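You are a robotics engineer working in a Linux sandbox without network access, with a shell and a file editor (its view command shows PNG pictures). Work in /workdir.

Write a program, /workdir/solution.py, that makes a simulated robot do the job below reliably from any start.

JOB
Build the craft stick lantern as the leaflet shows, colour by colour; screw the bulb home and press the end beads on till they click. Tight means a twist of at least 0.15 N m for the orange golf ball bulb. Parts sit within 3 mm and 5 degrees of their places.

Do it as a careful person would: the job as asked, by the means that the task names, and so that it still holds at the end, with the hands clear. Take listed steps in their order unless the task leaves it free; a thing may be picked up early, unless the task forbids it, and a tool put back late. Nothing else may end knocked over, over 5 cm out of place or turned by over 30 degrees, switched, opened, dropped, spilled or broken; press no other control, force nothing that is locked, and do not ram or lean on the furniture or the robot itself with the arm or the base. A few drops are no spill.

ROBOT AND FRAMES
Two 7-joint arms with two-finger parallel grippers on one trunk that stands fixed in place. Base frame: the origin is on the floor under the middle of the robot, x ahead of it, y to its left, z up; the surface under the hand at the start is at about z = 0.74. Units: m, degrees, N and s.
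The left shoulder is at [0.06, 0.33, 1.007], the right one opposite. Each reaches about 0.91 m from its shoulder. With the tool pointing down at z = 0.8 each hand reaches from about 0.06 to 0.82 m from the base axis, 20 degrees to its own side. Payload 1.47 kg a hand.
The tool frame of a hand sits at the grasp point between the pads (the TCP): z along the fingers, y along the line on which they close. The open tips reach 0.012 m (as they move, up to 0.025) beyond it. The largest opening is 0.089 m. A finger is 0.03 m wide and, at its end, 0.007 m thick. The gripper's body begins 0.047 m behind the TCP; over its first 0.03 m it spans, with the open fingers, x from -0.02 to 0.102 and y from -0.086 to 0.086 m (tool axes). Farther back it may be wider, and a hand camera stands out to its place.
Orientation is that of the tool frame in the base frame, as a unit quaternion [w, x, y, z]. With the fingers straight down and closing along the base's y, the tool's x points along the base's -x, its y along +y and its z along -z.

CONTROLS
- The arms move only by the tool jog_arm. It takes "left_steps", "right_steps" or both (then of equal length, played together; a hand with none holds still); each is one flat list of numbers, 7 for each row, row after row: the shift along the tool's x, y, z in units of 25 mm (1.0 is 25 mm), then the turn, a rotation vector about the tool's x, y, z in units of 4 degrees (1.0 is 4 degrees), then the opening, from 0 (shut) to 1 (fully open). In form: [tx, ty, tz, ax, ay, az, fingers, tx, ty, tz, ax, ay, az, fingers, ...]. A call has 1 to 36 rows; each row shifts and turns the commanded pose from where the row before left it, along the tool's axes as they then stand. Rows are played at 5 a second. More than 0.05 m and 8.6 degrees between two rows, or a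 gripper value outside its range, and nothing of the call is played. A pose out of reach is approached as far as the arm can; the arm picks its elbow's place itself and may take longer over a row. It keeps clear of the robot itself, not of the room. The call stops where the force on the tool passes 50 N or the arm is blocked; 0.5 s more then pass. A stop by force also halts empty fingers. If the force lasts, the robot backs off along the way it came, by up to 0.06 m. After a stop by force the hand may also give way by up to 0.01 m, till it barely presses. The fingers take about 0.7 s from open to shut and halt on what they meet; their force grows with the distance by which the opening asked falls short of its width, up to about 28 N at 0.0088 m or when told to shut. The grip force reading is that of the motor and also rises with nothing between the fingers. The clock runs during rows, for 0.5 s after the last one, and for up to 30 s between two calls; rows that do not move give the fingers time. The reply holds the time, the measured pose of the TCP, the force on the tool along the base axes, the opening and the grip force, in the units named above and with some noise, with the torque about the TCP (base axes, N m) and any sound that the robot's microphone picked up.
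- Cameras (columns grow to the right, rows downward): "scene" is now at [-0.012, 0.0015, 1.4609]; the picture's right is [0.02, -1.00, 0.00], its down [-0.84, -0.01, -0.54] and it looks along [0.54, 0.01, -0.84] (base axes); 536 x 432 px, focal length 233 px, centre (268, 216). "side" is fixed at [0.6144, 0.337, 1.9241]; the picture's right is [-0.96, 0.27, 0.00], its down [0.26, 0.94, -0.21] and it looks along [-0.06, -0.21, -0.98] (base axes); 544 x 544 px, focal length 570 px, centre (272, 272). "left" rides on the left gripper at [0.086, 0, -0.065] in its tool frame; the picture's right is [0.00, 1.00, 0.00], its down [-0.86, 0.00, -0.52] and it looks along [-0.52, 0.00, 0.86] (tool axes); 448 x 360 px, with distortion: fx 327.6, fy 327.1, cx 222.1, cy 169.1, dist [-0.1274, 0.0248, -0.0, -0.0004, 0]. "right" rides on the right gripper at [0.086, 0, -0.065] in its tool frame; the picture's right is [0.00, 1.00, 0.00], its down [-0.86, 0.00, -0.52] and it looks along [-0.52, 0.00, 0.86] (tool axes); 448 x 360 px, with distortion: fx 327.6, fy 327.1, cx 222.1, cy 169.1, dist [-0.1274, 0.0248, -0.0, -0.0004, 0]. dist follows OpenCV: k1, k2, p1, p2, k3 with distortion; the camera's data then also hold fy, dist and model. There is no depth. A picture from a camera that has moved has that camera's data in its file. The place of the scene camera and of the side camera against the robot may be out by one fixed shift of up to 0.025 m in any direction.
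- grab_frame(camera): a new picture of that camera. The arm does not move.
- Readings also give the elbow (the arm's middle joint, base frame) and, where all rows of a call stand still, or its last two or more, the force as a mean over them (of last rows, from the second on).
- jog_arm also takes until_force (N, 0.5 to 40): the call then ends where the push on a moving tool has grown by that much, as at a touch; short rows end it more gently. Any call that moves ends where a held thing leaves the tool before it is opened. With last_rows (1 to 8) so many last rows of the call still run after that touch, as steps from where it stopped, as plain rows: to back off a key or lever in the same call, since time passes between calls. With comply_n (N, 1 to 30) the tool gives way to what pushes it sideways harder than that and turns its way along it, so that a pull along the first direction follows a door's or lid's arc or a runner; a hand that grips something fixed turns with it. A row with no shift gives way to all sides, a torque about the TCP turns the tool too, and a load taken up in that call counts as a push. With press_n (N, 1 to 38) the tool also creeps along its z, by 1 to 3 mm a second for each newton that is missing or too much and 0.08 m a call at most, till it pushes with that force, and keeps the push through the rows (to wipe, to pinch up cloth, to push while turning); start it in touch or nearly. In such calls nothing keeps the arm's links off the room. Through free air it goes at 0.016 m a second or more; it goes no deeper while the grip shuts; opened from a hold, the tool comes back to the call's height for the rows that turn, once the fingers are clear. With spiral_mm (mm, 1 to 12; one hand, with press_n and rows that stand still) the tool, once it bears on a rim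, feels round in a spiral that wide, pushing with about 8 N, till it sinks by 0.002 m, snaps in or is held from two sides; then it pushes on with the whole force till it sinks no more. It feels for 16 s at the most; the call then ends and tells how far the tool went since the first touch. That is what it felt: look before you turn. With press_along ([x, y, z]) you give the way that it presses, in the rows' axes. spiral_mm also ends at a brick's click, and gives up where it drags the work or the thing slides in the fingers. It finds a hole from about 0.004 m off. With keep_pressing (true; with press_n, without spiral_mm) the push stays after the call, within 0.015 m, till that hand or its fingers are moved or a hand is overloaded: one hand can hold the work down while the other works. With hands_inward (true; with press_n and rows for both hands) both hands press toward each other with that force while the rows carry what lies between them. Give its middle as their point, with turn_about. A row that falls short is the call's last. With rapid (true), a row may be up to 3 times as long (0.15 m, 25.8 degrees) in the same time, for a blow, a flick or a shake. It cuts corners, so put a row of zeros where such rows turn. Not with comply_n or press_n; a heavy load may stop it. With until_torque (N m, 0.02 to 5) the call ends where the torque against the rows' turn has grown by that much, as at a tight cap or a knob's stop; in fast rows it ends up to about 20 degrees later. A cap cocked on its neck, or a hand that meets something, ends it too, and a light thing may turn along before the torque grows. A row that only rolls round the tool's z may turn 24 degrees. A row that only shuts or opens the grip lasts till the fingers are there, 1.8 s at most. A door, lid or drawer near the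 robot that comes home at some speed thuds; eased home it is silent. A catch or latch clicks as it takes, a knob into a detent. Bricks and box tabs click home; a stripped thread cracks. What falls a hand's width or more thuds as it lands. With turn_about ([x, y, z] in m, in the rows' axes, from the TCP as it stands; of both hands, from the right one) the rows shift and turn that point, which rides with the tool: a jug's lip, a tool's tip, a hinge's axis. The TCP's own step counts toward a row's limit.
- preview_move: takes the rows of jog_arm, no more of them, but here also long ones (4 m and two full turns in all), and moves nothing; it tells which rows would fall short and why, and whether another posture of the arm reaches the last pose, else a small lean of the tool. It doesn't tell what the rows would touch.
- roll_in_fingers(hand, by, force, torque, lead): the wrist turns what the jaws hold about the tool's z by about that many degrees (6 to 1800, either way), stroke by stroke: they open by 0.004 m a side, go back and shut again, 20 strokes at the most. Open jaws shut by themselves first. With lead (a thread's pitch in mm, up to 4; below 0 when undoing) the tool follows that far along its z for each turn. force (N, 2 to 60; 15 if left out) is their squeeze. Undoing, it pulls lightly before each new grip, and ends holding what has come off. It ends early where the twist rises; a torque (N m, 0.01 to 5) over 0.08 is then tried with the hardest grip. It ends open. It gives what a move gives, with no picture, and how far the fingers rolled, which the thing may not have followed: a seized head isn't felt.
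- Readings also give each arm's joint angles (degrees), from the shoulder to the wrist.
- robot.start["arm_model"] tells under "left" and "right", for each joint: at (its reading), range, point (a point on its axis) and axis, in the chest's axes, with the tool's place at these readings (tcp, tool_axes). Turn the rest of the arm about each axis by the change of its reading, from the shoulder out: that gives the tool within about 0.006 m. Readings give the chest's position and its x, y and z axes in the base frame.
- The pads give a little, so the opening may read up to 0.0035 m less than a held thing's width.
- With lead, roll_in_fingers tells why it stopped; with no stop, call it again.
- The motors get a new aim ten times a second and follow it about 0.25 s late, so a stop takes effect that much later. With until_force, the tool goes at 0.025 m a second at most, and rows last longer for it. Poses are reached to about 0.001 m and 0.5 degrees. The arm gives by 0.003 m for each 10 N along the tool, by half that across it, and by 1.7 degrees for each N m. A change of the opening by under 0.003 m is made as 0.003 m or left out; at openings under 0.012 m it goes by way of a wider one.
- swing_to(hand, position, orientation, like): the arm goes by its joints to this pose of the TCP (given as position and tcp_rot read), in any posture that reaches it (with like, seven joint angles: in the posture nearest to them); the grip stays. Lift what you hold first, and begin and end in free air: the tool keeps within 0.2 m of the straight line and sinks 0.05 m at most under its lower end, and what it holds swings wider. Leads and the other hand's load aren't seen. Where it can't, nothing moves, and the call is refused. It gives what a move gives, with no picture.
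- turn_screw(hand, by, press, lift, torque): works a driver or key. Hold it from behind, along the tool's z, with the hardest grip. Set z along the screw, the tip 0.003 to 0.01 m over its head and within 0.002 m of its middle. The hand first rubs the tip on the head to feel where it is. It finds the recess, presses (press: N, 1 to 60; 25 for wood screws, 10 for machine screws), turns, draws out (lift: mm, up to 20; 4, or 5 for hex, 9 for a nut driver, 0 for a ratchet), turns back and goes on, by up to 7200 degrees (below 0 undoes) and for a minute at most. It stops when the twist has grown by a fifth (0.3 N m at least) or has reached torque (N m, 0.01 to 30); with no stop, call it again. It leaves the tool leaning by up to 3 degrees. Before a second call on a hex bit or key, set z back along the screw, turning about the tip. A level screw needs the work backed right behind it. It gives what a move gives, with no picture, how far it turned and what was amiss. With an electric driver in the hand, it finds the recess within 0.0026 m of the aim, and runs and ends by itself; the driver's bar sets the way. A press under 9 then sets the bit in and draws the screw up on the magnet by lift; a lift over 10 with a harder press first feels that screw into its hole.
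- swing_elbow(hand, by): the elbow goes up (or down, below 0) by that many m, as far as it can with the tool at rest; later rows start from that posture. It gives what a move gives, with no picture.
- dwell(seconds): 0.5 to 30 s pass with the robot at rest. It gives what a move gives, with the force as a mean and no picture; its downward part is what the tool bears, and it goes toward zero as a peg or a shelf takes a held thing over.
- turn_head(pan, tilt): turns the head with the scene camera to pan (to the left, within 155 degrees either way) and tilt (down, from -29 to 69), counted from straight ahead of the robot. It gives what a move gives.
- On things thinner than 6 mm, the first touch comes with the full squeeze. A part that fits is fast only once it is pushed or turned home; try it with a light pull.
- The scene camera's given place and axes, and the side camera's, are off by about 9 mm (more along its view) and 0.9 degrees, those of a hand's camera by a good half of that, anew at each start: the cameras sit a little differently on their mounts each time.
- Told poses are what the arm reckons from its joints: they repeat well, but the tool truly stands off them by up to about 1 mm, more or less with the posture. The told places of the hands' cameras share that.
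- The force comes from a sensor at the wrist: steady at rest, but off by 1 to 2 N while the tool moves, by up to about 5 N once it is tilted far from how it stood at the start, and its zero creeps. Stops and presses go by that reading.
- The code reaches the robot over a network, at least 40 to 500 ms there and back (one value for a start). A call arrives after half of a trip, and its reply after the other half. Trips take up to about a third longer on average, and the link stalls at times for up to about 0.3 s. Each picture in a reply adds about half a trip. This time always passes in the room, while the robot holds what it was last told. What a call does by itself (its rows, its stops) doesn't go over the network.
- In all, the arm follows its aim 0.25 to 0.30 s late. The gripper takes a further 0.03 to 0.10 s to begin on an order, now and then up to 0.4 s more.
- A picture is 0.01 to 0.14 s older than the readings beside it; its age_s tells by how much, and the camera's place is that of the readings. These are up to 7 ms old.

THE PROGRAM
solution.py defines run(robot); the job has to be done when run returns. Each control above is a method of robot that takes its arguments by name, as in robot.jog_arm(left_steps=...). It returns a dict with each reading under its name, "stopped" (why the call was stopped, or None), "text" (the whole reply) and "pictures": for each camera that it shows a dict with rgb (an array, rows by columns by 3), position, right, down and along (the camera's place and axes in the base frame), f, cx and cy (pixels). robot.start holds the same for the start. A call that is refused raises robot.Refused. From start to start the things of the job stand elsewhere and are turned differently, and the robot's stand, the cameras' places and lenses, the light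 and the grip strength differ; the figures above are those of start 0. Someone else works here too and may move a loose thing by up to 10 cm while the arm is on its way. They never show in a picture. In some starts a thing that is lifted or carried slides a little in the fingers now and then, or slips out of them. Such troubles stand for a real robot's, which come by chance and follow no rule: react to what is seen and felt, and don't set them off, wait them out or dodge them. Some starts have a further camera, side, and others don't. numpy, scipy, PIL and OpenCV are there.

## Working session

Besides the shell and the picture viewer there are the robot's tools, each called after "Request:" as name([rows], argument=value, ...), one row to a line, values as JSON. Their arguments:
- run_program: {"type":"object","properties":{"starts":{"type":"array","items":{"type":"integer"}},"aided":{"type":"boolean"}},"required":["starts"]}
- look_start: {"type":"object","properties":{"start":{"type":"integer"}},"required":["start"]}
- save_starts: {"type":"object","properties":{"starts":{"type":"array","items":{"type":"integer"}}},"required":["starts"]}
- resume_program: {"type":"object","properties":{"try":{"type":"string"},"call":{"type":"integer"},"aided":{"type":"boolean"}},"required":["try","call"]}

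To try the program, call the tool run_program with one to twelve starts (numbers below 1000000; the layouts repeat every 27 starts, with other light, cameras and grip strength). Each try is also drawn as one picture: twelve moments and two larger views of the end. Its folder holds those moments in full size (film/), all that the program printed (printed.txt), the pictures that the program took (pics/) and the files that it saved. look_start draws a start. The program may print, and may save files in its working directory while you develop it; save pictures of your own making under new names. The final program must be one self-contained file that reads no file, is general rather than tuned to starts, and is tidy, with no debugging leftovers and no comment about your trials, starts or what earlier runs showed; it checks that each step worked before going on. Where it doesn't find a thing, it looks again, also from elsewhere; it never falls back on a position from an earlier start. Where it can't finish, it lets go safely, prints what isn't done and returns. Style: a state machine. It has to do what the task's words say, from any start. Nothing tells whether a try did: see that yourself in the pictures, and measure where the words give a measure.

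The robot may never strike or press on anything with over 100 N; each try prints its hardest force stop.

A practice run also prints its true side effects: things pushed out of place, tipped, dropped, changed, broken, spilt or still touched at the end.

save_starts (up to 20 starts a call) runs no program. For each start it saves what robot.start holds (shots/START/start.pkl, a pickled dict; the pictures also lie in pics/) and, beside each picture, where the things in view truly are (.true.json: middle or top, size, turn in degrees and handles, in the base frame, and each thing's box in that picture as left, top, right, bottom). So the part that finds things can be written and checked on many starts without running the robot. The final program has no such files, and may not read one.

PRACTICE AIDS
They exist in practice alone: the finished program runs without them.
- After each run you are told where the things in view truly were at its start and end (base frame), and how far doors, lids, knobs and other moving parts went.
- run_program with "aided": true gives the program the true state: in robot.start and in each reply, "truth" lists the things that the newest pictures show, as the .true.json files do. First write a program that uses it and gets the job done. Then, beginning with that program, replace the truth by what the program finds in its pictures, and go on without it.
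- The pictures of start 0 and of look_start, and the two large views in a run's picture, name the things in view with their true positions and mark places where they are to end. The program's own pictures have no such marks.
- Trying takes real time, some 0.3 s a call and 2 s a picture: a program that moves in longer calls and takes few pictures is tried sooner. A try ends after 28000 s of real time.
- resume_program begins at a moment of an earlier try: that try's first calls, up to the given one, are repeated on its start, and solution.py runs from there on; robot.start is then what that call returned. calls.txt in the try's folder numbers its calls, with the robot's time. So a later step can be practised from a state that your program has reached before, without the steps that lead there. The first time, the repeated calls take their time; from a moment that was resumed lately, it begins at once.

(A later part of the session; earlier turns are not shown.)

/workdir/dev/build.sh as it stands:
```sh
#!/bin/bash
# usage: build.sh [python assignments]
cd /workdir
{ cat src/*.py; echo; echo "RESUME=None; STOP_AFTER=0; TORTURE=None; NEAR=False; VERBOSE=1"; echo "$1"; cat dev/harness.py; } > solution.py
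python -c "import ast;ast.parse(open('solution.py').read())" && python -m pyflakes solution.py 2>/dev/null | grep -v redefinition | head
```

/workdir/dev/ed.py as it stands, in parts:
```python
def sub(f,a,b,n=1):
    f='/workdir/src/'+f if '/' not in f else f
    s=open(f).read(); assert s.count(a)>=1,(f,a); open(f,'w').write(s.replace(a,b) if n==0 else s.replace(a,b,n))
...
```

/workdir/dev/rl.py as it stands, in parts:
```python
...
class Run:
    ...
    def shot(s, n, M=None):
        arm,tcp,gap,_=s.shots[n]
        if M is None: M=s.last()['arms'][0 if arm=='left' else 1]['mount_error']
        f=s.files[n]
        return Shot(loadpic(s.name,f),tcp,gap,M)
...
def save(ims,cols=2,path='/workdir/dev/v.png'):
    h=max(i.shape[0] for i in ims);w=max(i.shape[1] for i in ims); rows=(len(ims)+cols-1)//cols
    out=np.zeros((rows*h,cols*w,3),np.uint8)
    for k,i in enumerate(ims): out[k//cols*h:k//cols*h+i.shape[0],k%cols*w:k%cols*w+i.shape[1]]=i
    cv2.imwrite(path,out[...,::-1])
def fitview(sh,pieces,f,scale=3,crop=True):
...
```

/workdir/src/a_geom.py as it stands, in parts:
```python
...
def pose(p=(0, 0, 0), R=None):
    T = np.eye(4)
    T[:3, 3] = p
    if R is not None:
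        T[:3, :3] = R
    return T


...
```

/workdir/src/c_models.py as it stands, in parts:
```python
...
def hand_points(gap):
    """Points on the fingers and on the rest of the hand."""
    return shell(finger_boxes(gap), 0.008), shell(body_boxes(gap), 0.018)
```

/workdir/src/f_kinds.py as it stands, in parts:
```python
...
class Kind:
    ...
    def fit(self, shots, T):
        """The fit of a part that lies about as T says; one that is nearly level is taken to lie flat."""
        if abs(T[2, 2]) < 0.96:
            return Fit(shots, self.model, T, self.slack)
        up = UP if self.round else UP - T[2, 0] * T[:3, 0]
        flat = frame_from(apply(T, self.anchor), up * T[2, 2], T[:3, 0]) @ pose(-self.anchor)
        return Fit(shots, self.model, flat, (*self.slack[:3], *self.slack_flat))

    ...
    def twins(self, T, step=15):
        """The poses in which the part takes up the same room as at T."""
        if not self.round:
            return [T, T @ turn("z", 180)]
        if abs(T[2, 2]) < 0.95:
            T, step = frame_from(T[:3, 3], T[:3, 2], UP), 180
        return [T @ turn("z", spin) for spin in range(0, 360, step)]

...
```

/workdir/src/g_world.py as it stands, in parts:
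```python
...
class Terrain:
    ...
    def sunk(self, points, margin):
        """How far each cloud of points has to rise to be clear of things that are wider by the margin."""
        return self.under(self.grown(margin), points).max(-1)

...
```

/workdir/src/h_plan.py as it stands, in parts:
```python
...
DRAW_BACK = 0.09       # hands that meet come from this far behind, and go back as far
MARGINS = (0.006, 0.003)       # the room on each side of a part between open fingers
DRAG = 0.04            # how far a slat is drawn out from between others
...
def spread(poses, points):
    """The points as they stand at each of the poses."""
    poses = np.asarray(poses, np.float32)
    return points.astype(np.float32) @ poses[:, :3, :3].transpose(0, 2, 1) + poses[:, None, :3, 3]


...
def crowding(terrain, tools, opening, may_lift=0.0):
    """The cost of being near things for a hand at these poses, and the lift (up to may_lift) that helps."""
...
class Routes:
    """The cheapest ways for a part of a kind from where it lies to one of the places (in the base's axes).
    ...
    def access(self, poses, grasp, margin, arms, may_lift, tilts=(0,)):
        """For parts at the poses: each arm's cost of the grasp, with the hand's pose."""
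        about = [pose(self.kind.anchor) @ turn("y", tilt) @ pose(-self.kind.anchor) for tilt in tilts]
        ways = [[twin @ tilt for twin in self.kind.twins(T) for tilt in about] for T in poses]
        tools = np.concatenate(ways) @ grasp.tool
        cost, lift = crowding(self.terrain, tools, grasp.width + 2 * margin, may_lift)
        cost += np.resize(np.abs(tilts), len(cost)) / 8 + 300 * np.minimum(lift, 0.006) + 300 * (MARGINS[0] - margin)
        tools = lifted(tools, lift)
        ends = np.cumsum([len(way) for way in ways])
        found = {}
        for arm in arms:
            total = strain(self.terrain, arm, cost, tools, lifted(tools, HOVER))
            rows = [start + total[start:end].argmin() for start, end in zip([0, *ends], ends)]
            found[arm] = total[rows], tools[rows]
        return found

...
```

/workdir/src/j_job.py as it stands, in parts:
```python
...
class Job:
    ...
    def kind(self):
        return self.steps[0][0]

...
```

```bash
cd /workdir; sed -n 40,75p src/h_plan.py; cat src/c_models.py; cat src/b_arm.py | sed -n 1,219p
```

```text
        fingers, body = (spread(tools[chunk], points) for points in hand)
        tight = np.maximum(terrain.sunk(fingers, 0.002) + 0.001, terrain.sunk(body, 0.006) + 0.003)
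        wide = np.maximum(terrain.sunk(fingers[:, backs], 0.008), terrain.sunk(body, 0.012) + 0.004)
        doubt = [terrain.under(terrain.doubt, points) for points in (fingers, body)]
        wanted = [tight + 0.001, wide * (may_lift > 0.02), doubt[0].max(1) * (may_lift < 0.02)]
        lift[chunk] = np.clip(np.max(wanted, 0), 0, may_lift)
        tight, wide = tight - lift[chunk], wide - lift[chunk]
        cost[chunk] = np.where(tight > 0.003, np.inf, 18 * ramp(tight, 0, 0.003)) + 1.5 * ramp(wide, 0, 0.006)
        cost[chunk] += np.minimum(sum(2 * (ramp(d - lift[chunk, None], 0, 0.035) ** 3).sum(1) for d in doubt), 40)
    return cost, lift


def strain(terrain, arm, cost, *stations):
    """The cost with that of the arm's postures added; each station holds a pose for every entry of the cost."""
    cost = np.array(cost, float)
    for tools in stations:
        rows = np.flatnonzero(np.isfinite(cost))
        if len(rows):
            q, awkward = arm.kin.solve(tools[rows])
            forearm = arm.kin.forearm(q)
            clear = (terrain.sunk(forearm, 0.055) < -0.055) & clear_of_other(arm, forearm, tools[rows])
            cost[rows] += np.where(clear, awkward / len(stations), np.inf)
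    for T in arm.barred:
        alike = np.sum(tools[:, :3, :3] * T[:3, :3], (1, 2)) > 2.9
        cost[alike & (norm(tools[:, :3, 3] - T[:3, 3]) < 0.12)] += 5
    return cost


def parking(side):
    return hand_down((0.44, 0.35 * side, TABLE + 0.56), 0, 25)


def clear_of_other(arm, forearm, tools):
    """Whether the forearm and the hand keep away from the other arm's shoulder, and from its hand where that parks."""
    shoulder = arm.kin.shoulder * (1, -1, 1)
    other = [apply(parking(-arm.side), np.linspace(0, -0.25, 4)[:, None] * UP),


# ---------------------------------------------------------------- shapes of the kit and of the hand

PITCH = 0.060          # half the distance between two posts
LAYER = 0.015          # height of a slat with its feet
PLATE_TOP = 0.028
SOCKET_TOP = 0.080
POST_TOP = 0.145
GLOBE = 0.0515         # from the bulb's tip to the middle of its globe
CORNERS = np.array([(1, 1), (-1, 1), (-1, -1), (1, -1)]) * PITCH


class Piece:
    """A convex piece of a model, given by its corner points.

    weight is the say that its outline has in a fit; views is how steeply (the sine) it has to be looked at to show.
    """

    def __init__(self, points, colour="black", weight=1.0, views=(0, 1)):
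        self.points, self.colour, self.weight, self.views = np.array(points, float), colour, weight, views
        self.middle = (self.points.min(0) + self.points.max(0)) / 2

    def placed(self, T, share=1.0):
        return Piece(apply(T, self.points), self.colour, self.weight * share, self.views)

    def spans(self, xy):
        return np.all((self.points[:, :2].min(0) < xy) & (xy < self.points[:, :2].max(0)))


def lathe(profile, x=0.0, y=0.0, n=28):
    """Points of a round body from its (radius, height) pairs."""
    a = np.linspace(0, 2 * np.pi, n, endpoint=False)
    return np.vstack([np.column_stack([x + r * np.cos(a), y + r * np.sin(a), np.full(n, z)]) for r, z in profile])


def stick(low, high, half=0.0745, width=0.018):
    ring = [(width / 2, low), (width / 2, high)]
    return np.vstack([lathe(ring, x=end * (half - width / 2)) for end in (-1, 1)])


def corners(box):
    (x0, x1), (y0, y1), (z0, z1) = box
    return [(x, y, z) for x in (x0, x1) for y in (y0, y1) for z in (z0, z1)]


def foot_pieces(x, y, top):
    return [Piece(lathe([(0.008, 0), (0.008, 0.0125)], x, y), "foot", 0.2),
            Piece(lathe([(0.0036, top + 0.0001)], x, y), "hole", 2.0, (0.4, 1)),
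            Piece(lathe([(0.0034, 0.0026)], x, y), "hole", 0.5, (0.6, 1))]


def slat_model(colour):
    """Seen from above, the stick's shaded side hardly shows; seen edge on, all of its thickness does."""
    sticks = [Piece(stick(0.0135, LAYER), colour, 0.5, (0.55, 1)), Piece(stick(0.012, LAYER), colour, 0.5, (0, 0.55))]
    return sticks + foot_pieces(-PITCH, 0, LAYER) + foot_pieces(PITCH, 0, LAYER)


def frame_model():
    pieces = [Piece(stick(0.044, 0.050, 0.075), "cream")]
    for side in (-PITCH, PITCH):
        pieces += [Piece(apply(shift(x=side) @ turn("z", 90), stick(0.013, 0.015)), "cream"),
                   Piece(apply(shift(y=side), stick(0.015, 0.017)), "cream"),
                   Piece(lathe([(0.006, 0.015), (0.006, 0.044)], side), "foot", 0.3)]
    return pieces + [piece for x, y in CORNERS for piece in foot_pieces(x, y, 0.017)]


def bulb_model():
    a = np.radians(np.linspace(-20, 90, 13))
    globe = list(zip(0.0222 * np.cos(a), GLOBE + 0.0222 * np.sin(a)))
    return [Piece(lathe([(0.005, 0.0005), (0.011, 0.005)]), "black", 0.1),
            Piece(lathe([(0.0127, 0.005), (0.0127, 0.0245)]), "metal", 0.5),
            Piece(lathe([(0.0126, 0.0245)] + globe, n=40), "orange")]


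def bead_model():
    profile = [(0.0079, 0), (0.0092, 0.003), (0.0093, 0.012), (0.0083, 0.0149), (0.0045, 0.0173), (0.001, 0.018)]
    return [Piece(lathe(profile), "blue")]


def base_model(stacked=(PLATE_TOP,) * 4):
    """The base; of each post only what stands out above the height to which it is stacked."""
    square = (-0.08, 0.08), (-0.08, 0.08)
    pieces = [Piece(corners((*square, (0.002, PLATE_TOP - 0.001))), "rim", 0.1),
              Piece(corners((*square, (PLATE_TOP - 0.001, PLATE_TOP - 0.001))), "brown", 0.3),
              Piece(lathe([(0.030, PLATE_TOP), (0.030, 0.046), (0.026, 0.050)]), "china", 0.3),
              Piece(lathe([(0.021, 0.050), (0.021, SOCKET_TOP)]), "white", 0.3),
              Piece(lathe([(0.0152, SOCKET_TOP + 0.0001)]), "hole", 0.5)]
    for (x, y), height in zip(CORNERS, stacked):
        if height < POST_TOP:
            shaft = [(0.0029, height), (0.0029, POST_TOP - 0.0013), (0.0017, POST_TOP)]
            pieces.append(Piece(lathe(shaft, x, y, 16), "post", 2.0))
    return pieces


def tip_reach(gap):
    """How far the fingertips stand beyond the TCP; they swing on links."""
    return 0.012 + 0.055 * (np.sqrt(1 - ((gap / 2 - 0.009) / 0.055) ** 2) - 0.7644)


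def finger_boxes(gap):
    g, tip = gap / 2, tip_reach(gap)
    half = [((-0.015, 0.015), (g, g + 0.007), (tip - 0.010, tip)),
            ((-0.016, 0.016), (g, g + 0.012), (tip - 0.045, tip - 0.010)),
            ((-0.012, 0.012), (g, g + 0.026), (tip - 0.062, tip - 0.045))]
    return half + [(x, (-y[1], -y[0]), z) for x, y, z in half]


def body_boxes(gap):
    """Knuckles, gripper body, wrist and camera."""
    return [((-0.014, 0.014), (-gap / 2 - 0.045, gap / 2 + 0.045), (-0.062, -0.038)),
            ((-0.025, 0.025), (-0.05, 0.05), (-0.07, -0.047)),
            ((-0.038, 0.038), (-0.05, 0.05), (-0.16, -0.07)),
            ((-0.056, -0.038), (-0.02, 0.02), (-0.112, -0.073)),
            ((-0.05, 0.05), (-0.05, 0.05), (-0.3, -0.16)),
            ((0.068, 0.102), (-0.015, 0.015), (-0.085, -0.048)),
            ((0.038, 0.095), (-0.015, 0.015), (-0.16, -0.085))]


def shell(boxes, spacing):
    """Points all over the faces of boxes."""
    points = []
    for box in boxes:
        axes = [np.linspace(low, high, int(np.ceil((high - low) / spacing)) + 1) for low, high in box]
        lattice = np.stack(np.meshgrid(*axes), -1).reshape(-1, 3)
        points.append(lattice[np.isclose(lattice[..., None], box).any((1, 2))])
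    return np.vstack(points)


@lru_cache
def hand_points(gap):
    """Points on the fingers and on the rest of the hand."""
    return shell(finger_boxes(gap), 0.008), shell(body_boxes(gap), 0.018)


# ---------------------------------------------------------------- the arms

MAX_GAP = 0.089


class Trouble(Exception):
    """A step did not work; the state machine decides what follows."""


class OutOfReach(Trouble):
    """No pose or path was found; nothing has moved."""


class Kinematics:
    """Finds elbow-up postures of one arm for many tool poses at once."""

    def __init__(self, model, chest):
        self.at = np.radians(model["at"])
        self.range = np.array(model["range"], float)
        self.points = apply(chest, model["point"])
        self.axes = unit(np.array(model["axis"]) @ chest[:3, :3].T)
        self.tool = chest @ pose(model["tcp"], np.array(model["tool_axes"]).T)
        self.crosses = [np.cross(np.eye(3), axis) for axis in self.axes]
        self.shoulder = self.points[0]

    def forward(self, q):
        """Tool poses, and the joints' points and axes, for postures q (n x 7, radians)."""
        R, t = np.tile(np.eye(3), (len(q), 1, 1)), np.zeros((len(q), 3))
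        points, axes = [], []
        for j, K in enumerate(self.crosses):
            points.append(R @ self.points[j] + t)
            axes.append(R @ self.axes[j])
            a = (q[:, j] - self.at[j])[:, None, None]
            R = R @ (np.eye(3) + np.sin(a) * K + (1 - np.cos(a)) * (K @ K))
            t = points[-1] - R @ self.points[j]
        T = np.tile(np.eye(4), (len(q), 1, 1))
        T[:, :3, :3], T[:, :3, 3] = R, t
        return T @ self.tool, np.stack(points, 1), np.stack(axes, 1)

    def forearm(self, q):
        """Points along the middle of the forearm and the wrist, for postures in degrees."""
        tool, points, _ = self.forward(np.radians(q))
        joints = [points[:, 3], points[:, 5], tool[:, :3, 3] - 0.25 * tool[:, :3, 2]]
        return np.concatenate([np.linspace(a, b, 8, axis=1) for a, b in zip(joints, joints[1:])], 1)

    def solve(self, poses):
        """Postures (degrees) for the poses, and how awkward each is (infinite if out of reach)."""
        T = np.array(poses).reshape(-1, 4, 4)
        wrist = T[:, :3, 3] - 0.25 * T[:, :3, 2] - self.shoulder
        q, cost = np.zeros((len(T), 7)), np.full(len(T), np.inf)
        near = (norm(wrist) > 0.15) & (norm(wrist) < 0.75)
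        if near.any():
            q[near], cost[near] = self.converge(T[near], wrist[near])
        return q, cost

    def converge(self, T, wrist):
        q = np.tile(np.radians([0, 15, 0, 100, 0, 55, 0]), (len(T), 1))
        q[:, 0] = np.arctan2(wrist[:, 1], wrist[:, 0]) * np.sign(self.axes[0, 2])
        tool, _, axes = self.forward(q)
        q[:, 6] = np.arctan2(np.sum(np.cross(tool[:, :3, 0], T[:, :3, 0]) * axes[:, 6], 1),
                             np.sum(tool[:, :3, 0] * T[:, :3, 0], 1))
        straight = np.array([0, 0, 1.0, 0, 0.35, 0, 0])
        for i in range(20):
            tool, points, axes = self.forward(q)
            p = tool[:, :3, 3]
            spin = np.cross(tool[:, :3, :3], T[:, :3, :3], axis=1).sum(2) / 2
            error = np.hstack([T[:, :3, 3] - p, 0.3 * spin])
            J = np.concatenate([np.cross(axes, p[:, None] - points), 0.3 * axes], 2)
            pull = straight * (2e-3 if i < 10 else 2e-5)
            H = J @ J.transpose(0, 2, 1) + np.diag(pull + (2e-3 if i < 10 else 1e-4))
            step = np.linalg.solve(H, J @ error[..., None] - (pull * q)[..., None])[..., 0]
            q += step / np.maximum(1, np.abs(step).max(1, keepdims=True) / 0.4)
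            q[:, 3] = np.clip(q[:, 3], np.radians(20), np.radians(170))
        q = np.degrees(q)
        q[:, 6] = wrap(q[:, 6])
        margin = np.minimum(q - self.range[:, 0], self.range[:, 1] - q).min(1)
        ok = (np.abs(tool - T).max((1, 2)) < 0.003) & (margin > 12)
        ok &= (q[:, 3] > 32) & (q[:, 3] < 152) & (np.abs(q[:, 4]) < 130)
        cost = (np.maximum(0, 55 - q[:, 3]) / 15) ** 2 + (np.maximum(0, q[:, 3] - 138) / 10) ** 2
        cost += (np.maximum(0, np.abs(q[:, 6]) - 110) / 40) ** 2 + (q[:, 2] / 40) ** 2 + (q[:, 4] / 90) ** 2
        cost += (np.maximum(0, 18 - np.abs(q[:, 5])) / 18) ** 2
        return q, np.where(ok, cost, np.inf)


class Arm:
    """One arm: keeps its commanded pose and turns poses into rows."""

    def __init__(self, robot, name):
        start = robot.start
        self.robot, self.name = robot, name
        self.side = 1 if name == "left" else -1
        chest = pose(start["chest position"], np.array(start["chest axes"]).T)
        self.kin = Kinematics(start["arm_model"][name], chest)
        self.reply = start
        self.aim = self.tool
        self.opening = MAX_GAP
        self.mount_error = np.eye(4)
        self.parked = False
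        self.held = self.grasp = None     # the part in the fingers, in the tool's axes, and how it was taken
        self.clicked = False
        self.barred = []                  # poses that the arm did not get to

    def read(self, what):
        return np.array(self.reply[f"{self.name}_{what}"], float)

    @property
    def tool(self):
        w, x, y, z = self.read("tcp_rot")
        return pose(self.read("position"), Rotation.from_quat([x, y, z, w]).as_matrix())

    @property
    def joints(self):
        return self.read("joint angles")

    @property
    def gap(self):
        return float(self.read("finger_gap"))

    @property
    def downward(self):
        """Straight down, in the tool's axes."""
        return (-self.aim[2, :3]).tolist()

    def call(self, control, **arguments):
        try:
            self.reply = getattr(self.robot, control)(**arguments)
        except self.robot.Refused as refusal:
            raise Trouble(f"{control} was refused: {refusal}")
        self.clicked |= bool(re.search(r"heard:.*(snap|click)", self.reply["text"]))
        return self.reply

    def rows_to(self, A, B, step, angle):
        distance, degrees = apart(A, B)
        n = max(1, int(np.ceil(max(distance / step, degrees / angle) - 1e-6)))
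        spin = rotvec(inv(A) @ B) / n
        along = A[:3, :3].T @ (B[:3, 3] - A[:3, 3]) / n
        rows = []
        for _ in range(n):
            rows.append([*(along / 0.025), *(np.degrees(spin) / 4), self.opening / MAX_GAP])
            along = cv2.Rodrigues(spin)[0].T @ along
        return rows

    def move(self, *poses, step=0.03, angle=8.0, opening=None, rest=0, **options):
        """Go straight through the poses; False if the arm was stopped or fell short."""
        if opening is not None:
            self.opening = float(np.clip(opening, 0, MAX_GAP))
        rows, path = [], [self.aim]
        for T in poses:
            rows += self.rows_to(path[-1], T, step, angle)
            path.append(T)
        rows += [[0] * 6 + [self.opening / MAX_GAP]] * rest
        for i in range(0, len(rows), 36):
            steps = [float(v) for row in rows[i:i + 36] for v in row]
            if self.call("jog_arm", **{self.name + "_steps": steps}, **options)["stopped"]:
                break
        distance, degrees = apart(self.tool, path[-1])
        arrived = not self.reply["stopped"] and distance < 0.006 and degrees < 2.5
        self.aim = path[-1] if arrived and "press_n" not in options else self.halted_at(path)
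        return arrived

    def can_follow(self, poses):
        steps = [float(v) for A, B in zip([self.aim, *poses], poses) for v in self.rows_to(A, B, 1, 180)[0]]
        return "fall short" not in self.robot.preview_move(**{self.name + "_steps": steps})["text"]

    def halted_at(self, path):
        """The commanded pose after a halt: on the path, as far along it as the tool got."""
        tool = self.tool
        for A, B in list(zip(path, path[1:]))[-1:]:
            line = B[:3, 3] - A[:3, 3]
            if norm(line) > 0.002 and apart(A, B)[1] < 0.1:
                T = pose(A[:3, 3] + unit(line) * np.dot(unit(line), tool[:3, 3] - A[:3, 3]), A[:3, :3])
                if apart(T, tool)[0] < 0.002:
                    return T
        return tool

    def go(self, *poses, **options):
        """A move that has to arrive; a second try makes up for an aim that a push had shifted."""
        T = poses[-1]
        if np.all(np.less(apart(self.aim, T), (1e-5, 1e-3))) or self.move(*poses, **options):
            return
        if self.reply["stopped"] or apart(self.aim, T)[0] > 0.05 or not self.move(T, **options):
            self.barred.append(T)
            raise Trouble(f"the {self.name} hand did not get through: {self.reply['stopped'] or 'out of reach'}")

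    def nudge(self, by):
        """Shifts the commanded pose a little, however far the tool itself follows."""
        goal = pose(by) @ self.aim
        self.move(goal, rest=2)
        self.aim = self.tool if self.reply["stopped"] else goal

    def settle(self):
        self.move(rest=1)
        if np.any(np.greater(apart(self.aim, self.tool), (0.0015, 0.9))) and norm(self.read("contact_force")) < 6:
            self.aim = self.tool

    def grip(self, opening):
        if abs(opening - self.opening) > 1e-4:
            self.move(opening=opening, rest=1)

    def swing(self, goal, posture):
        """Goes by the joints, in legs so short that the arm keeps its sort of posture."""
        legs = int(np.abs(posture - self.joints).max() / 100) + 1
        postures = np.linspace(self.joints, posture, 1 + 8 * legs)
        tools = [*self.kin.forward(np.radians(postures[:-1]))[0], goal]
        for k in range(8, len(tools), 8):
            x, y, z, w = Rotation.from_matrix(tools[k][:3, :3]).as_quat().tolist()
            try:
                self.call("swing_to", hand=self.name, position=tools[k][:3, 3].tolist(), orientation=[w, x, y, z],
                          like=postures[k].tolist())
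            except Trouble:
                if self.can_follow(tools[k - 7:k + 1]):
                    self.move(*tools[k - 7:k + 1])
            self.aim = tools[k]
            if self.reply["stopped"] or apart(self.tool, self.aim)[0] > 0.01:
                self.aim = self.tool
                self.barred.append(goal)
                raise Trouble(f"the {self.name} arm did not get through: {self.reply['stopped'] or 'out of reach'}")
```

```bash
cd /workdir/dev; cat > t70.py <<'E'
from rl import *
r=Run('031_start3012')
ks=sorted(r.shots); print(ks[:20])
job=r.job(514,'pick')
p=job.part
print(p.pose.round(3))
ims=[]
for n in (504,507,510,514):
    sh=r.shot(n); f=p.kind.fit([sh],p.pose); ims.append(fitview(sh,p.kind.model,f,3))
save(ims,2)
E
python t70.py
```

```text
pics 57 shots 56
[477, 480, 483, 486, 489, 492, 495, 498, 501, 504, 507, 510, 514, 518, 521, 524, 527, 530, 533, 537]
[[ 0.639 -0.405  0.654  0.513]
 [ 0.766  0.262 -0.587  0.241]
 [ 0.066  0.876  0.478  0.751]
 [ 0.     0.     0.     1.   ]]
```

View /workdir/dev/v.png

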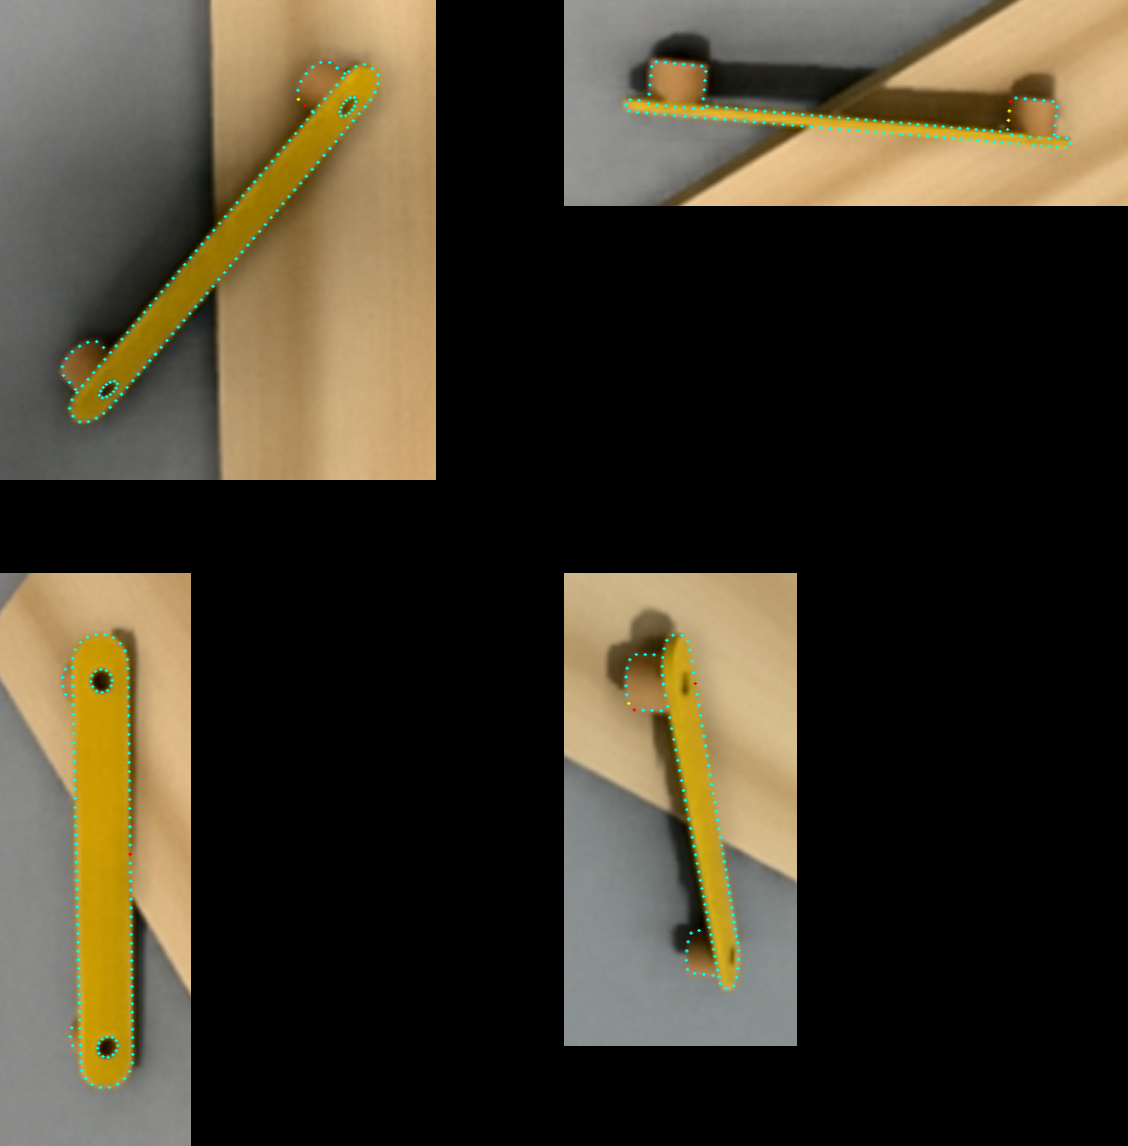

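```bash
cd /workdir/dev; cat > t71.py <<'E'
from rl import *
r=Run('031_start3012')
job=r.job(514,'pick')
p=job.part; kind=p.kind
rt=Routes(job.world,job.crew.arms,kind,[])
for margin in (0.003,0.006,0.010):
  print('margin',margin)
  for k,g in enumerate(kind.grasps):
    if g.width in (0.003,0.015):
        tools=np.array([T@g.tool for T in kind.twins(p.pose)])
        c,l=crowding(rt.terrain,tools,g.width+2*margin,g.spare)
        hand=hand_points(round(g.width+2*margin,3))
        s=rt.terrain.sunk(spread(tools,hand[0]),0.002)
        i=s.argmin() if tools[:,2,2].max()<-0.35 else tools[:,2,2].argmin()
        if tools[i,2,2]<-0.9 and s[i]<0.008: print(k,g.width,round(g.cost,1),round(g.spare,4),tools[i,:3,2].round(2),(tools[i,:3,3]*1000).round(),round(s[i],4),c[i].round(1))
E
python t71.py
```

```text
pics 57 shots 56
margin 0.003
margin 0.006
margin 0.01
90 0.003 2.5 0.0034 [ 0.22 -0.1  -0.97] [495. 210. 776.] 0.0071 inf
91 0.003 2.5 0.0034 [ 0.22 -0.1  -0.97] [538. 262. 780.] 0.0023 1.5
117 0.003 2.9 0.001 [ 0.37  0.1  -0.92] [494. 211. 778.] 0.0051 inf
118 0.003 2.9 0.001 [ 0.05 -0.28 -0.96] [537. 263. 783.] 0.0023 14.9
134 0.003 3.2 0.001 [ 0.37  0.1  -0.92] [537. 263. 783.] 0.0063 inf
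151 0.003 3.5 0.0034 [ 0.22 -0.1  -0.97] [538. 262. 780.] 0.0023 1.5
152 0.003 3.5 0.0034 [ 0.22 -0.1  -0.97] [495. 210. 776.] 0.0071 inf
172 0.003 3.9 0.001 [ 0.37  0.1  -0.92] [537. 263. 783.] 0.0063 inf
191 0.003 4.2 0.001 [ 0.05 -0.28 -0.96] [537. 263. 783.] 0.0023 14.9
192 0.003 4.2 0.001 [ 0.37  0.1  -0.92] [494. 211. 778.] 0.0051 inf
222 0.003 5.0 0 [ 0.02  0.07 -1.  ] [498. 207. 779.] 0.0062 inf
223 0.003 5.0 0 [ 0.02  0.07 -1.  ] [541. 259. 784.] -0.0091 1.5
247 0.003 6.0 0 [ 0.02  0.07 -1.  ] [541. 259. 784.] -0.0091 1.5
248 0.003 6.0 0 [ 0.02  0.07 -1.  ] [498. 207. 779.] 0.0062 inf
```

```bash
cd /workdir/dev; cat > e7.py <<'E'
from ed import *
sub('h_plan.py','''MARGINS = (0.006, 0.003)       # the room on each side of a part between open fingers''','''MARGINS = (0.006, 0.003, 0.01)    # the room on each side of a part between open fingers, the usual one first''')
sub('h_plan.py','''        cost += np.resize(np.abs(tilts), len(cost)) / 8 + 300 * np.minimum(lift, 0.006) + 300 * (MARGINS[0] - margin)''','''        cost += np.resize(np.abs(tilts), len(cost)) / 8 + 300 * (np.minimum(lift, 0.006) + abs(MARGINS[0] - margin))''')
E
cat ed.py; python e7.py; ./build.sh "RESUME=('/workdir/runs/030_start3012/snaps.pkl',473,'choose'); STOP_AFTER=11"; awk 'length>120{print FILENAME": "FNR}' ../src/*.py; cat harness.py
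```

```text
def sub(f,a,b,n=1):
    f='/workdir/src/'+f if '/' not in f else f
    s=open(f).read(); assert s.count(a)>=1,(f,a); open(f,'w').write(s.replace(a,b) if n==0 else s.replace(a,b,n))
def between(f,a,b,new):
    f='/workdir/src/'+f if '/' not in f else f
    s=open(f).read(); i=s.index(a); j=s.index(b,i) if b else len(s); open(f,'w').write(s[:i]+new+s[j:])


import pickle, time, zlib, os, functools, traceback
np.set_printoptions(precision=4, suppress=True, linewidth=170)
def fmt(T): return 'None' if T is None else f"{(T[:3,3]*1000).round(1)} ypr {Rotation.from_matrix(T[:3,:3]).as_euler('ZYX',degrees=True).round(1)}"
def report(f):
    if f.seen < 10: return 'unseen'
    names=np.array([p.colour for p in f.pieces])
    return f'sc {f.score:.2f} '+' '.join(f"{c}:{(names==c).sum()}/{f.good[names==c].mean():.2f}" for c in sorted(set(names)))
class Spy:
    def __init__(s, robot):
        s._r = robot; s.start = robot.start; s.Refused = robot.Refused; s.n = 0; s.t = 0; s.log = open('trace.txt', 'w'); s.truth = robot.start.get('truth'); s.pics = {}
    def say(s, *a): print(*a, file=s.log, flush=True)
    def __getattr__(s, name):
        f = getattr(s._r, name)
        def g(**kw):
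            s.n += 1
            try: r = f(**kw)
            except s._r.Refused as e:
                s.say(s.n, name, 'REFUSED', e); raise
            h = kw.get('hand') or ('left' if 'left_steps' in kw else 'right' if 'right_steps' in kw else None)
            opts = ' '.join(f"{k[:5]}={len(v) // 7 if k.endswith('steps') else v}" for k, v in kw.items() if k not in ('like', 'position', 'orientation', 'hand', 'press_along'))
            line = f'{s.n} {name[:5]} {opts}'
            if h and 'time_s' in r:
                s.t = r['time_s']; w,x,y,z = r[h+'_tcp_rot']; M = Rotation.from_quat([x,y,z,w]).as_matrix()
                line += f" t={s.t} {h[0]} p{r[h+'_position']} z{M[:,2].round(2)} F{r[h+'_contact_force']} T{r[h+'_wrist_torque']} g {r[h+'_finger_gap']} J{np.round(r[h+'_joint angles']).astype(int)}"
            if r.get('stopped'): line += ' STOP ' + str(r['stopped'])
            extra = [l for l in r['text'].split('\n') if not l.startswith(('time_s', 'left_', 'right_', 'chest', 'head', 'taken', 'left joints', 'right joints', 'stopped'))]
            if extra: line += ' | ' + ' | '.join(extra)
            s.say(line)
            if 'truth' in r: s.truth = r['truth']
            return r
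        return g
def snapshot(job):
    w = job.world; P = lambda p: None if p is None else (p.kind.name, p.pose)
    return dict(world=dict(table=w.table, leaflet=w.leaflet, base=w.base, surveyed=w.surveyed), built=[P(p) for p in w.built], parts=[P(p) for p in w.parts],
        votes=zlib.compress(w.votes.astype(np.float16).tobytes(), 1), steps=[(k.name, list(pl)) for k, pl in job.steps],
        arms=[dict({k: getattr(a, k) for k in ('aim', 'opening', 'mount_error', 'parked', 'clicked')}, reply={k: v for k, v in a.reply.items() if k not in ('pictures', 'truth')}, held=P(a.held), grasp=a.grasp and tuple(a.grasp)) for a in job.crew.arms],
        arm=job.arm and job.arm.name, part=P(job.part), index=w.parts.index(job.part) if job.part in w.parts else None, job=dict(place=job.place, tries=job.tries, failed=list(job.failed)))
def restore(job, d):
    K = {k.name: k for k in KINDS}; P = lambda p: None if p is None else Part(K[p[0]], p[1]); w = job.world
    vars(w).update(d['world']); w.built = [P(p) for p in d['built']]; w.parts = [P(p) for p in d['parts']]
    w.votes = np.frombuffer(zlib.decompress(d['votes']), np.float16).reshape(w.votes.shape).astype(np.float32)
    job.steps = [(K[k], pl) for k, pl in d['steps']]; vars(job).update(d['job'])
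    for a, e in zip(job.crew.arms, d['arms']):
        vars(a).update(e); a.held = P(e['held']); a.grasp = e['grasp'] and Grasp(*(e['grasp'] + (0.004,))[:5])
        if a.name == d['arm']: job.arm = a
    job.part = P(d['part']) if d['index'] is None else w.parts[d['index']]
STATES = 'survey choose search inspect pick make_room clear_away drag route set_down lay_aside hand_over mount find_lantern check push_down screw press_bead done recover take_stock make_out stop'.split()
def torture(spy):
    what, n = TORTURE; left = [n]; rng = np.random.default_rng(int(abs(spy.start['right_position'][0] * 1e4 + spy.start['pictures']['scene']['position'][0] * 1e6)) + n)
    survey, choose, mount = Job.survey, Job.choose, Job.mount; last = [None]
    def survey2(job):
        nxt = survey(job); w = what if isinstance(what, str) else what[rng.integers(len(what))]
        odd = [p for p in job.world.parts if isinstance(p.kind, Slat) and p.pose[2, 2] < 0.9]
        if w == 'slat': job.steps = [(odd[0].kind if odd else list(SLATS.values())[rng.integers(3)], job.steps[1][1][:1])]
        else: job.steps = [s for s in job.steps if s[0].name == w]
        print('torture', job.kind.name)
        return nxt
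    def choose2(job):
        parts = [p for p in job.world.parts if job.steps and p.kind is job.kind]
        if not parts: return choose(job)
        job.in_the_way = False
        job.part = min(parts, key=lambda p: p.pose[2, 2] if last[0] is None else norm(p.middle - last[0]))
        return job.inspect
    def mount2(job):
        if not left[0]: return mount(job) if isinstance(job.kind, Slat) else job.stop
        left[0] -= 1; arm = job.arm; t = Terrain(job.world); b = job.world.base[:3, 3]
        for _ in range(500):
            p = np.array([rng.uniform(0.42, 0.74), b[1] + rng.uniform(-0.33, 0.38), rng.uniform(0.82, 0.87)])
            T = hand_down(p, rng.uniform(0, 360), rng.uniform(0, 35), rng.uniform(-50, 50))
            if (norm((p - b)[:2]) > 0.19 or NEAR) and t.sunk(apply(T, job.crew.cloud(arm)), 0.025) < -0.02 and strain(t, arm, [0], T[None])[0] < 2: break
        job.crew.travel(arm, T); job.part = arm.held.moved(arm.tool); last[0] = job.part.middle
        job.crew.let_go(arm, 0.07); job.tries = 0; job.failed = []; job.routes = None
        print(f'[{spy.n}] drop', last[0].round(2))
        return job.recover
    pick = Job.pick; drags = [2]
    def pick2(job):
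        if drags[0] and isinstance(job.kind, Slat) and job.part.pose[2, 2] > 0.95:
            drags[0] -= 1; print(f'[{spy.n}] forced drag'); return job.drag
        return pick(job)
    for name, f in (('pick', pick2), ('survey', survey2), ('choose', choose2), ('mount', mount2)): f.__name__ = name; setattr(Job, name, f)
def near_drops(spy):
    rng = np.random.default_rng(int(abs(spy.start['right_position'][0] * 1e4 + spy.start['pictures']['scene']['position'][0] * 1e6))); mount = Job.mount; hit = set()
    def mount2(job):
        n = len(job.world.built)
        if n in hit or rng.random() > NEAR.get(job.kind.name.split()[-1], 0): hit.add(n); return mount(job)
        hit.add(n); arm = job.arm; w = job.world; goal = job.choice.goal; t = Terrain(w)
        T = lifted(w.base @ goal @ inv(arm.held.pose), job.kind.mouth - goal[2, 3] + 0.014)
        for _ in range(50):
            k = rng.uniform(0, 1.6); U = pose(w.base[:3, :3] @ (goal[:3, 3] * (-k, -k, 0) + (*rng.normal(0, 0.03, 2), 0))) @ T
            U = lifted(U, t.sunk(apply(U, job.crew.cloud(arm)), 0.025) + 0.025)
            if np.isfinite(arm.kin.solve([U])[1][0]): break
        job.crew.travel(arm, U); job.part = arm.held.moved(arm.tool); job.crew.let_go(arm, arm.grasp.width + 0.03)
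        print(f'[{spy.n}] DROP', job.kind.name, n, apply(inv(w.base), job.part.middle).round(3))
        return job.recover
    mount2.__name__ = 'mount'; Job.mount = mount2
def run(robot):
    spy = Spy(robot); snaps = []; shots = {}
    if RESUME:
        old = pickle.load(open(RESUME[0], 'rb')); spy.start = dict(old['start']); spy.n = RESUME[1]
    def wrap_state(name):
        f = getattr(Job, name)
        @functools.wraps(f)
        def g(job):
            snaps.append((spy.n, name, snapshot(job)))
            spy.say('==', name, job.steps[0][0].name if job.steps else '', 'call', spy.n, 't', spy.t, 'tries', job.tries)
            t0 = time.process_time()
            try: nxt = f(job)
            except Trouble as e: spy.say('!!', name, e); raise
            if name == 'survey': spy.say('  base', fmt(job.world.base), [fmt(a.mount_error) for a in job.crew.arms], [(p.kind.name[:3], round(float(p.pose[2, 2]), 1)) for p in job.world.parts if p.pose[2, 2] < 0.9], len(job.world.parts))
            if name == 'inspect': spy.say('  part', fmt(job.part.pose), 'axis', job.part.pose[:3, 2].round(2))
            if name == 'route': spy.say('  choice', round(job.choice.cost, 1), fmt(job.choice.tool))
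            if name in ("set_down", "clear_away", "drag", "hand_over", "search", 'lay_aside', 'find_lantern', 'push_down', 'make_out') and VERBOSE: print(f'[{spy.n}] {name}', job.kind.name)
            if name == 'done' and STOP_AFTER and len(job.world.built) >= STOP_AFTER: return None
            return nxt
        setattr(Job, name, g)
    if TORTURE: torture(spy)
    if NEAR: near_drops(spy)
    for name in STATES: wrap_state(name)
    def after(cls, name, tell):
        f = getattr(cls, name)
        def g(*a, **k):
            r = f(*a, **k); tell(r, *a); return r
        setattr(cls, name, g)
    after(Crew, 'look', lambda r, c, arm: shots.__setitem__(spy.n, (arm.name, arm.tool[:3, 3], arm.gap, spy.truth)))
    after(Crew, 'look_in_hand', lambda r, c, arm: spy.say('  held', fmt(arm.held.pose), 'world', fmt(r.tool @ arm.held.pose), 'rel', fmt(inv(c.world.base) @ r.tool @ arm.held.pose)))
    after(World, 'fit_base', lambda r, w, *a: spy.say('  base', r and fmt(r.pose), r and report(r)))
    after(World, 'fit_mounted', lambda r, w, sh, k, place: spy.say('  seat', r is not None and fmt(inv(place) @ r)))
    after(Routes, 'pick', lambda c, r, part, *a: spy.say('  pickplan', part.middle.round(3), round(c.cost, 1), c.arm and c.arm.name, c.grasp and c.grasp.exact, c.tool is not None and c.tool[:3, 2].round(2)))
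    after(World, 'find_stray', lambda r, w, *a: spy.say('  stray', r and fmt(inv(w.base) @ r.pose)))
    after(Job, 'try_twist', lambda r, *a: spy.say('  twist', r))
    job = Job(spy)
    if RESUME:
        n, name, d = [s for s in old['snaps'] if s[0] == RESUME[1] and s[1] == RESUME[2]][0]
        restore(job, d); job.survey = getattr(job, name)
    try: job.run()
    except Exception:
        spy.say(traceback.format_exc()); print(traceback.format_exc()[-700:])
    finally:
        pickle.dump(dict(snaps=snaps, shots=shots, start={k: v for k, v in spy.start.items() if k != 'pictures'}), open('snaps.pkl', 'wb'))
        print('calls', spy.n, 'time', spy.t, 'built', len(job.world.built))
```

Request:
resume_program(try="030_start3012", call=473)

```text
start 3012: the program ran to its end; ended at 1104 s after 167 calls; force stops 0; side effects: none; picture: runs/032_start3012/film.png
truly, at the start (base frame, m): lantern base middle [0.553, -0.048, 0.813], turned -41.0 degrees; green slat middle [0.626, 0.252, 0.756], turned -88.0 degrees; green slat middle [0.559, -0.359, 0.756], turned -94.0 degrees; yellow slat middle [0.513, 0.258, 0.752], turned -102.0 degrees; yellow slat middle [0.756, 0.257, 0.756], turned -88.0 degrees; red slat middle [0.642, -0.34, 0.756], turned -90.0 degrees; red slat middle [0.67, 0.254, 0.756], turned -88.0 degrees; green slat middle [0.396, -0.31, 0.748], turned 54.0 degrees; green slat middle [0.583, 0.251, 0.756], turned -88.0 degrees; yellow slat middle [0.745, 0.122, 0.752], turned 3.0 degrees; yellow slat middle [0.685, -0.34, 0.756], turned -90.0 degrees; red slat middle [0.713, 0.255, 0.756], turned -88.0 degrees; red slat middle [0.599, -0.34, 0.756], turned -90.0 degrees; handle frame middle [0.801, -0.021,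 0.769], turned -133.0 degrees; orange golf ball bulb middle [0.63, -0.45, 0.785], turned 90.0 degrees; blue end bead middle [0.76, -0.251, 0.749], turned -75.0 degrees
truly, at the end (base frame, m): lantern base middle [0.552, -0.048, 0.813], turned -46.0 degrees; green slat middle [0.51, -0.006, 0.776], turned -135.0 degrees; green slat middle [0.595, -0.007, 0.821], turned -46.0 degrees; yellow slat middle [0.594, -0.092, 0.836], turned 44.0 degrees; yellow slat middle [0.595, -0.006, 0.791], turned -46.0 degrees; red slat middle [0.642, -0.34, 0.756], turned -90.0 degrees; red slat middle [0.594, -0.091, 0.806], turned -135.0 degrees; green slat middle [0.594, -0.091, 0.776], turned -136.0 degrees; green slat middle [0.509, -0.09, 0.821], turned 134.0 degrees; yellow slat middle [0.51, -0.09, 0.791], turned -46.0 degrees; yellow slat middle [0.511, -0.006, 0.836], turned 44.0 degrees; red slat middle [0.51, -0.005, 0.806], turned -136.0 degrees; red slat middle [0.598, -0.34, 0.756], turned -90.0 degrees; handle frame middle [0.801, -0.021, 0.769], turned -133.0 degrees; orange golf ball bulb middle [0.552, -0.048, 0.833], turned -157.0 degrees; blue end bead middle [0.76, -0.251, 0.749], turned -75.0 degrees
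[498] search yellow slat
[521] make_out yellow slat
[539] set_down yellow slat
[558] make_out yellow slat
[601] hand_over yellow slat
[606] set_down yellow slat
calls 640 time 1103.9 built 11
```

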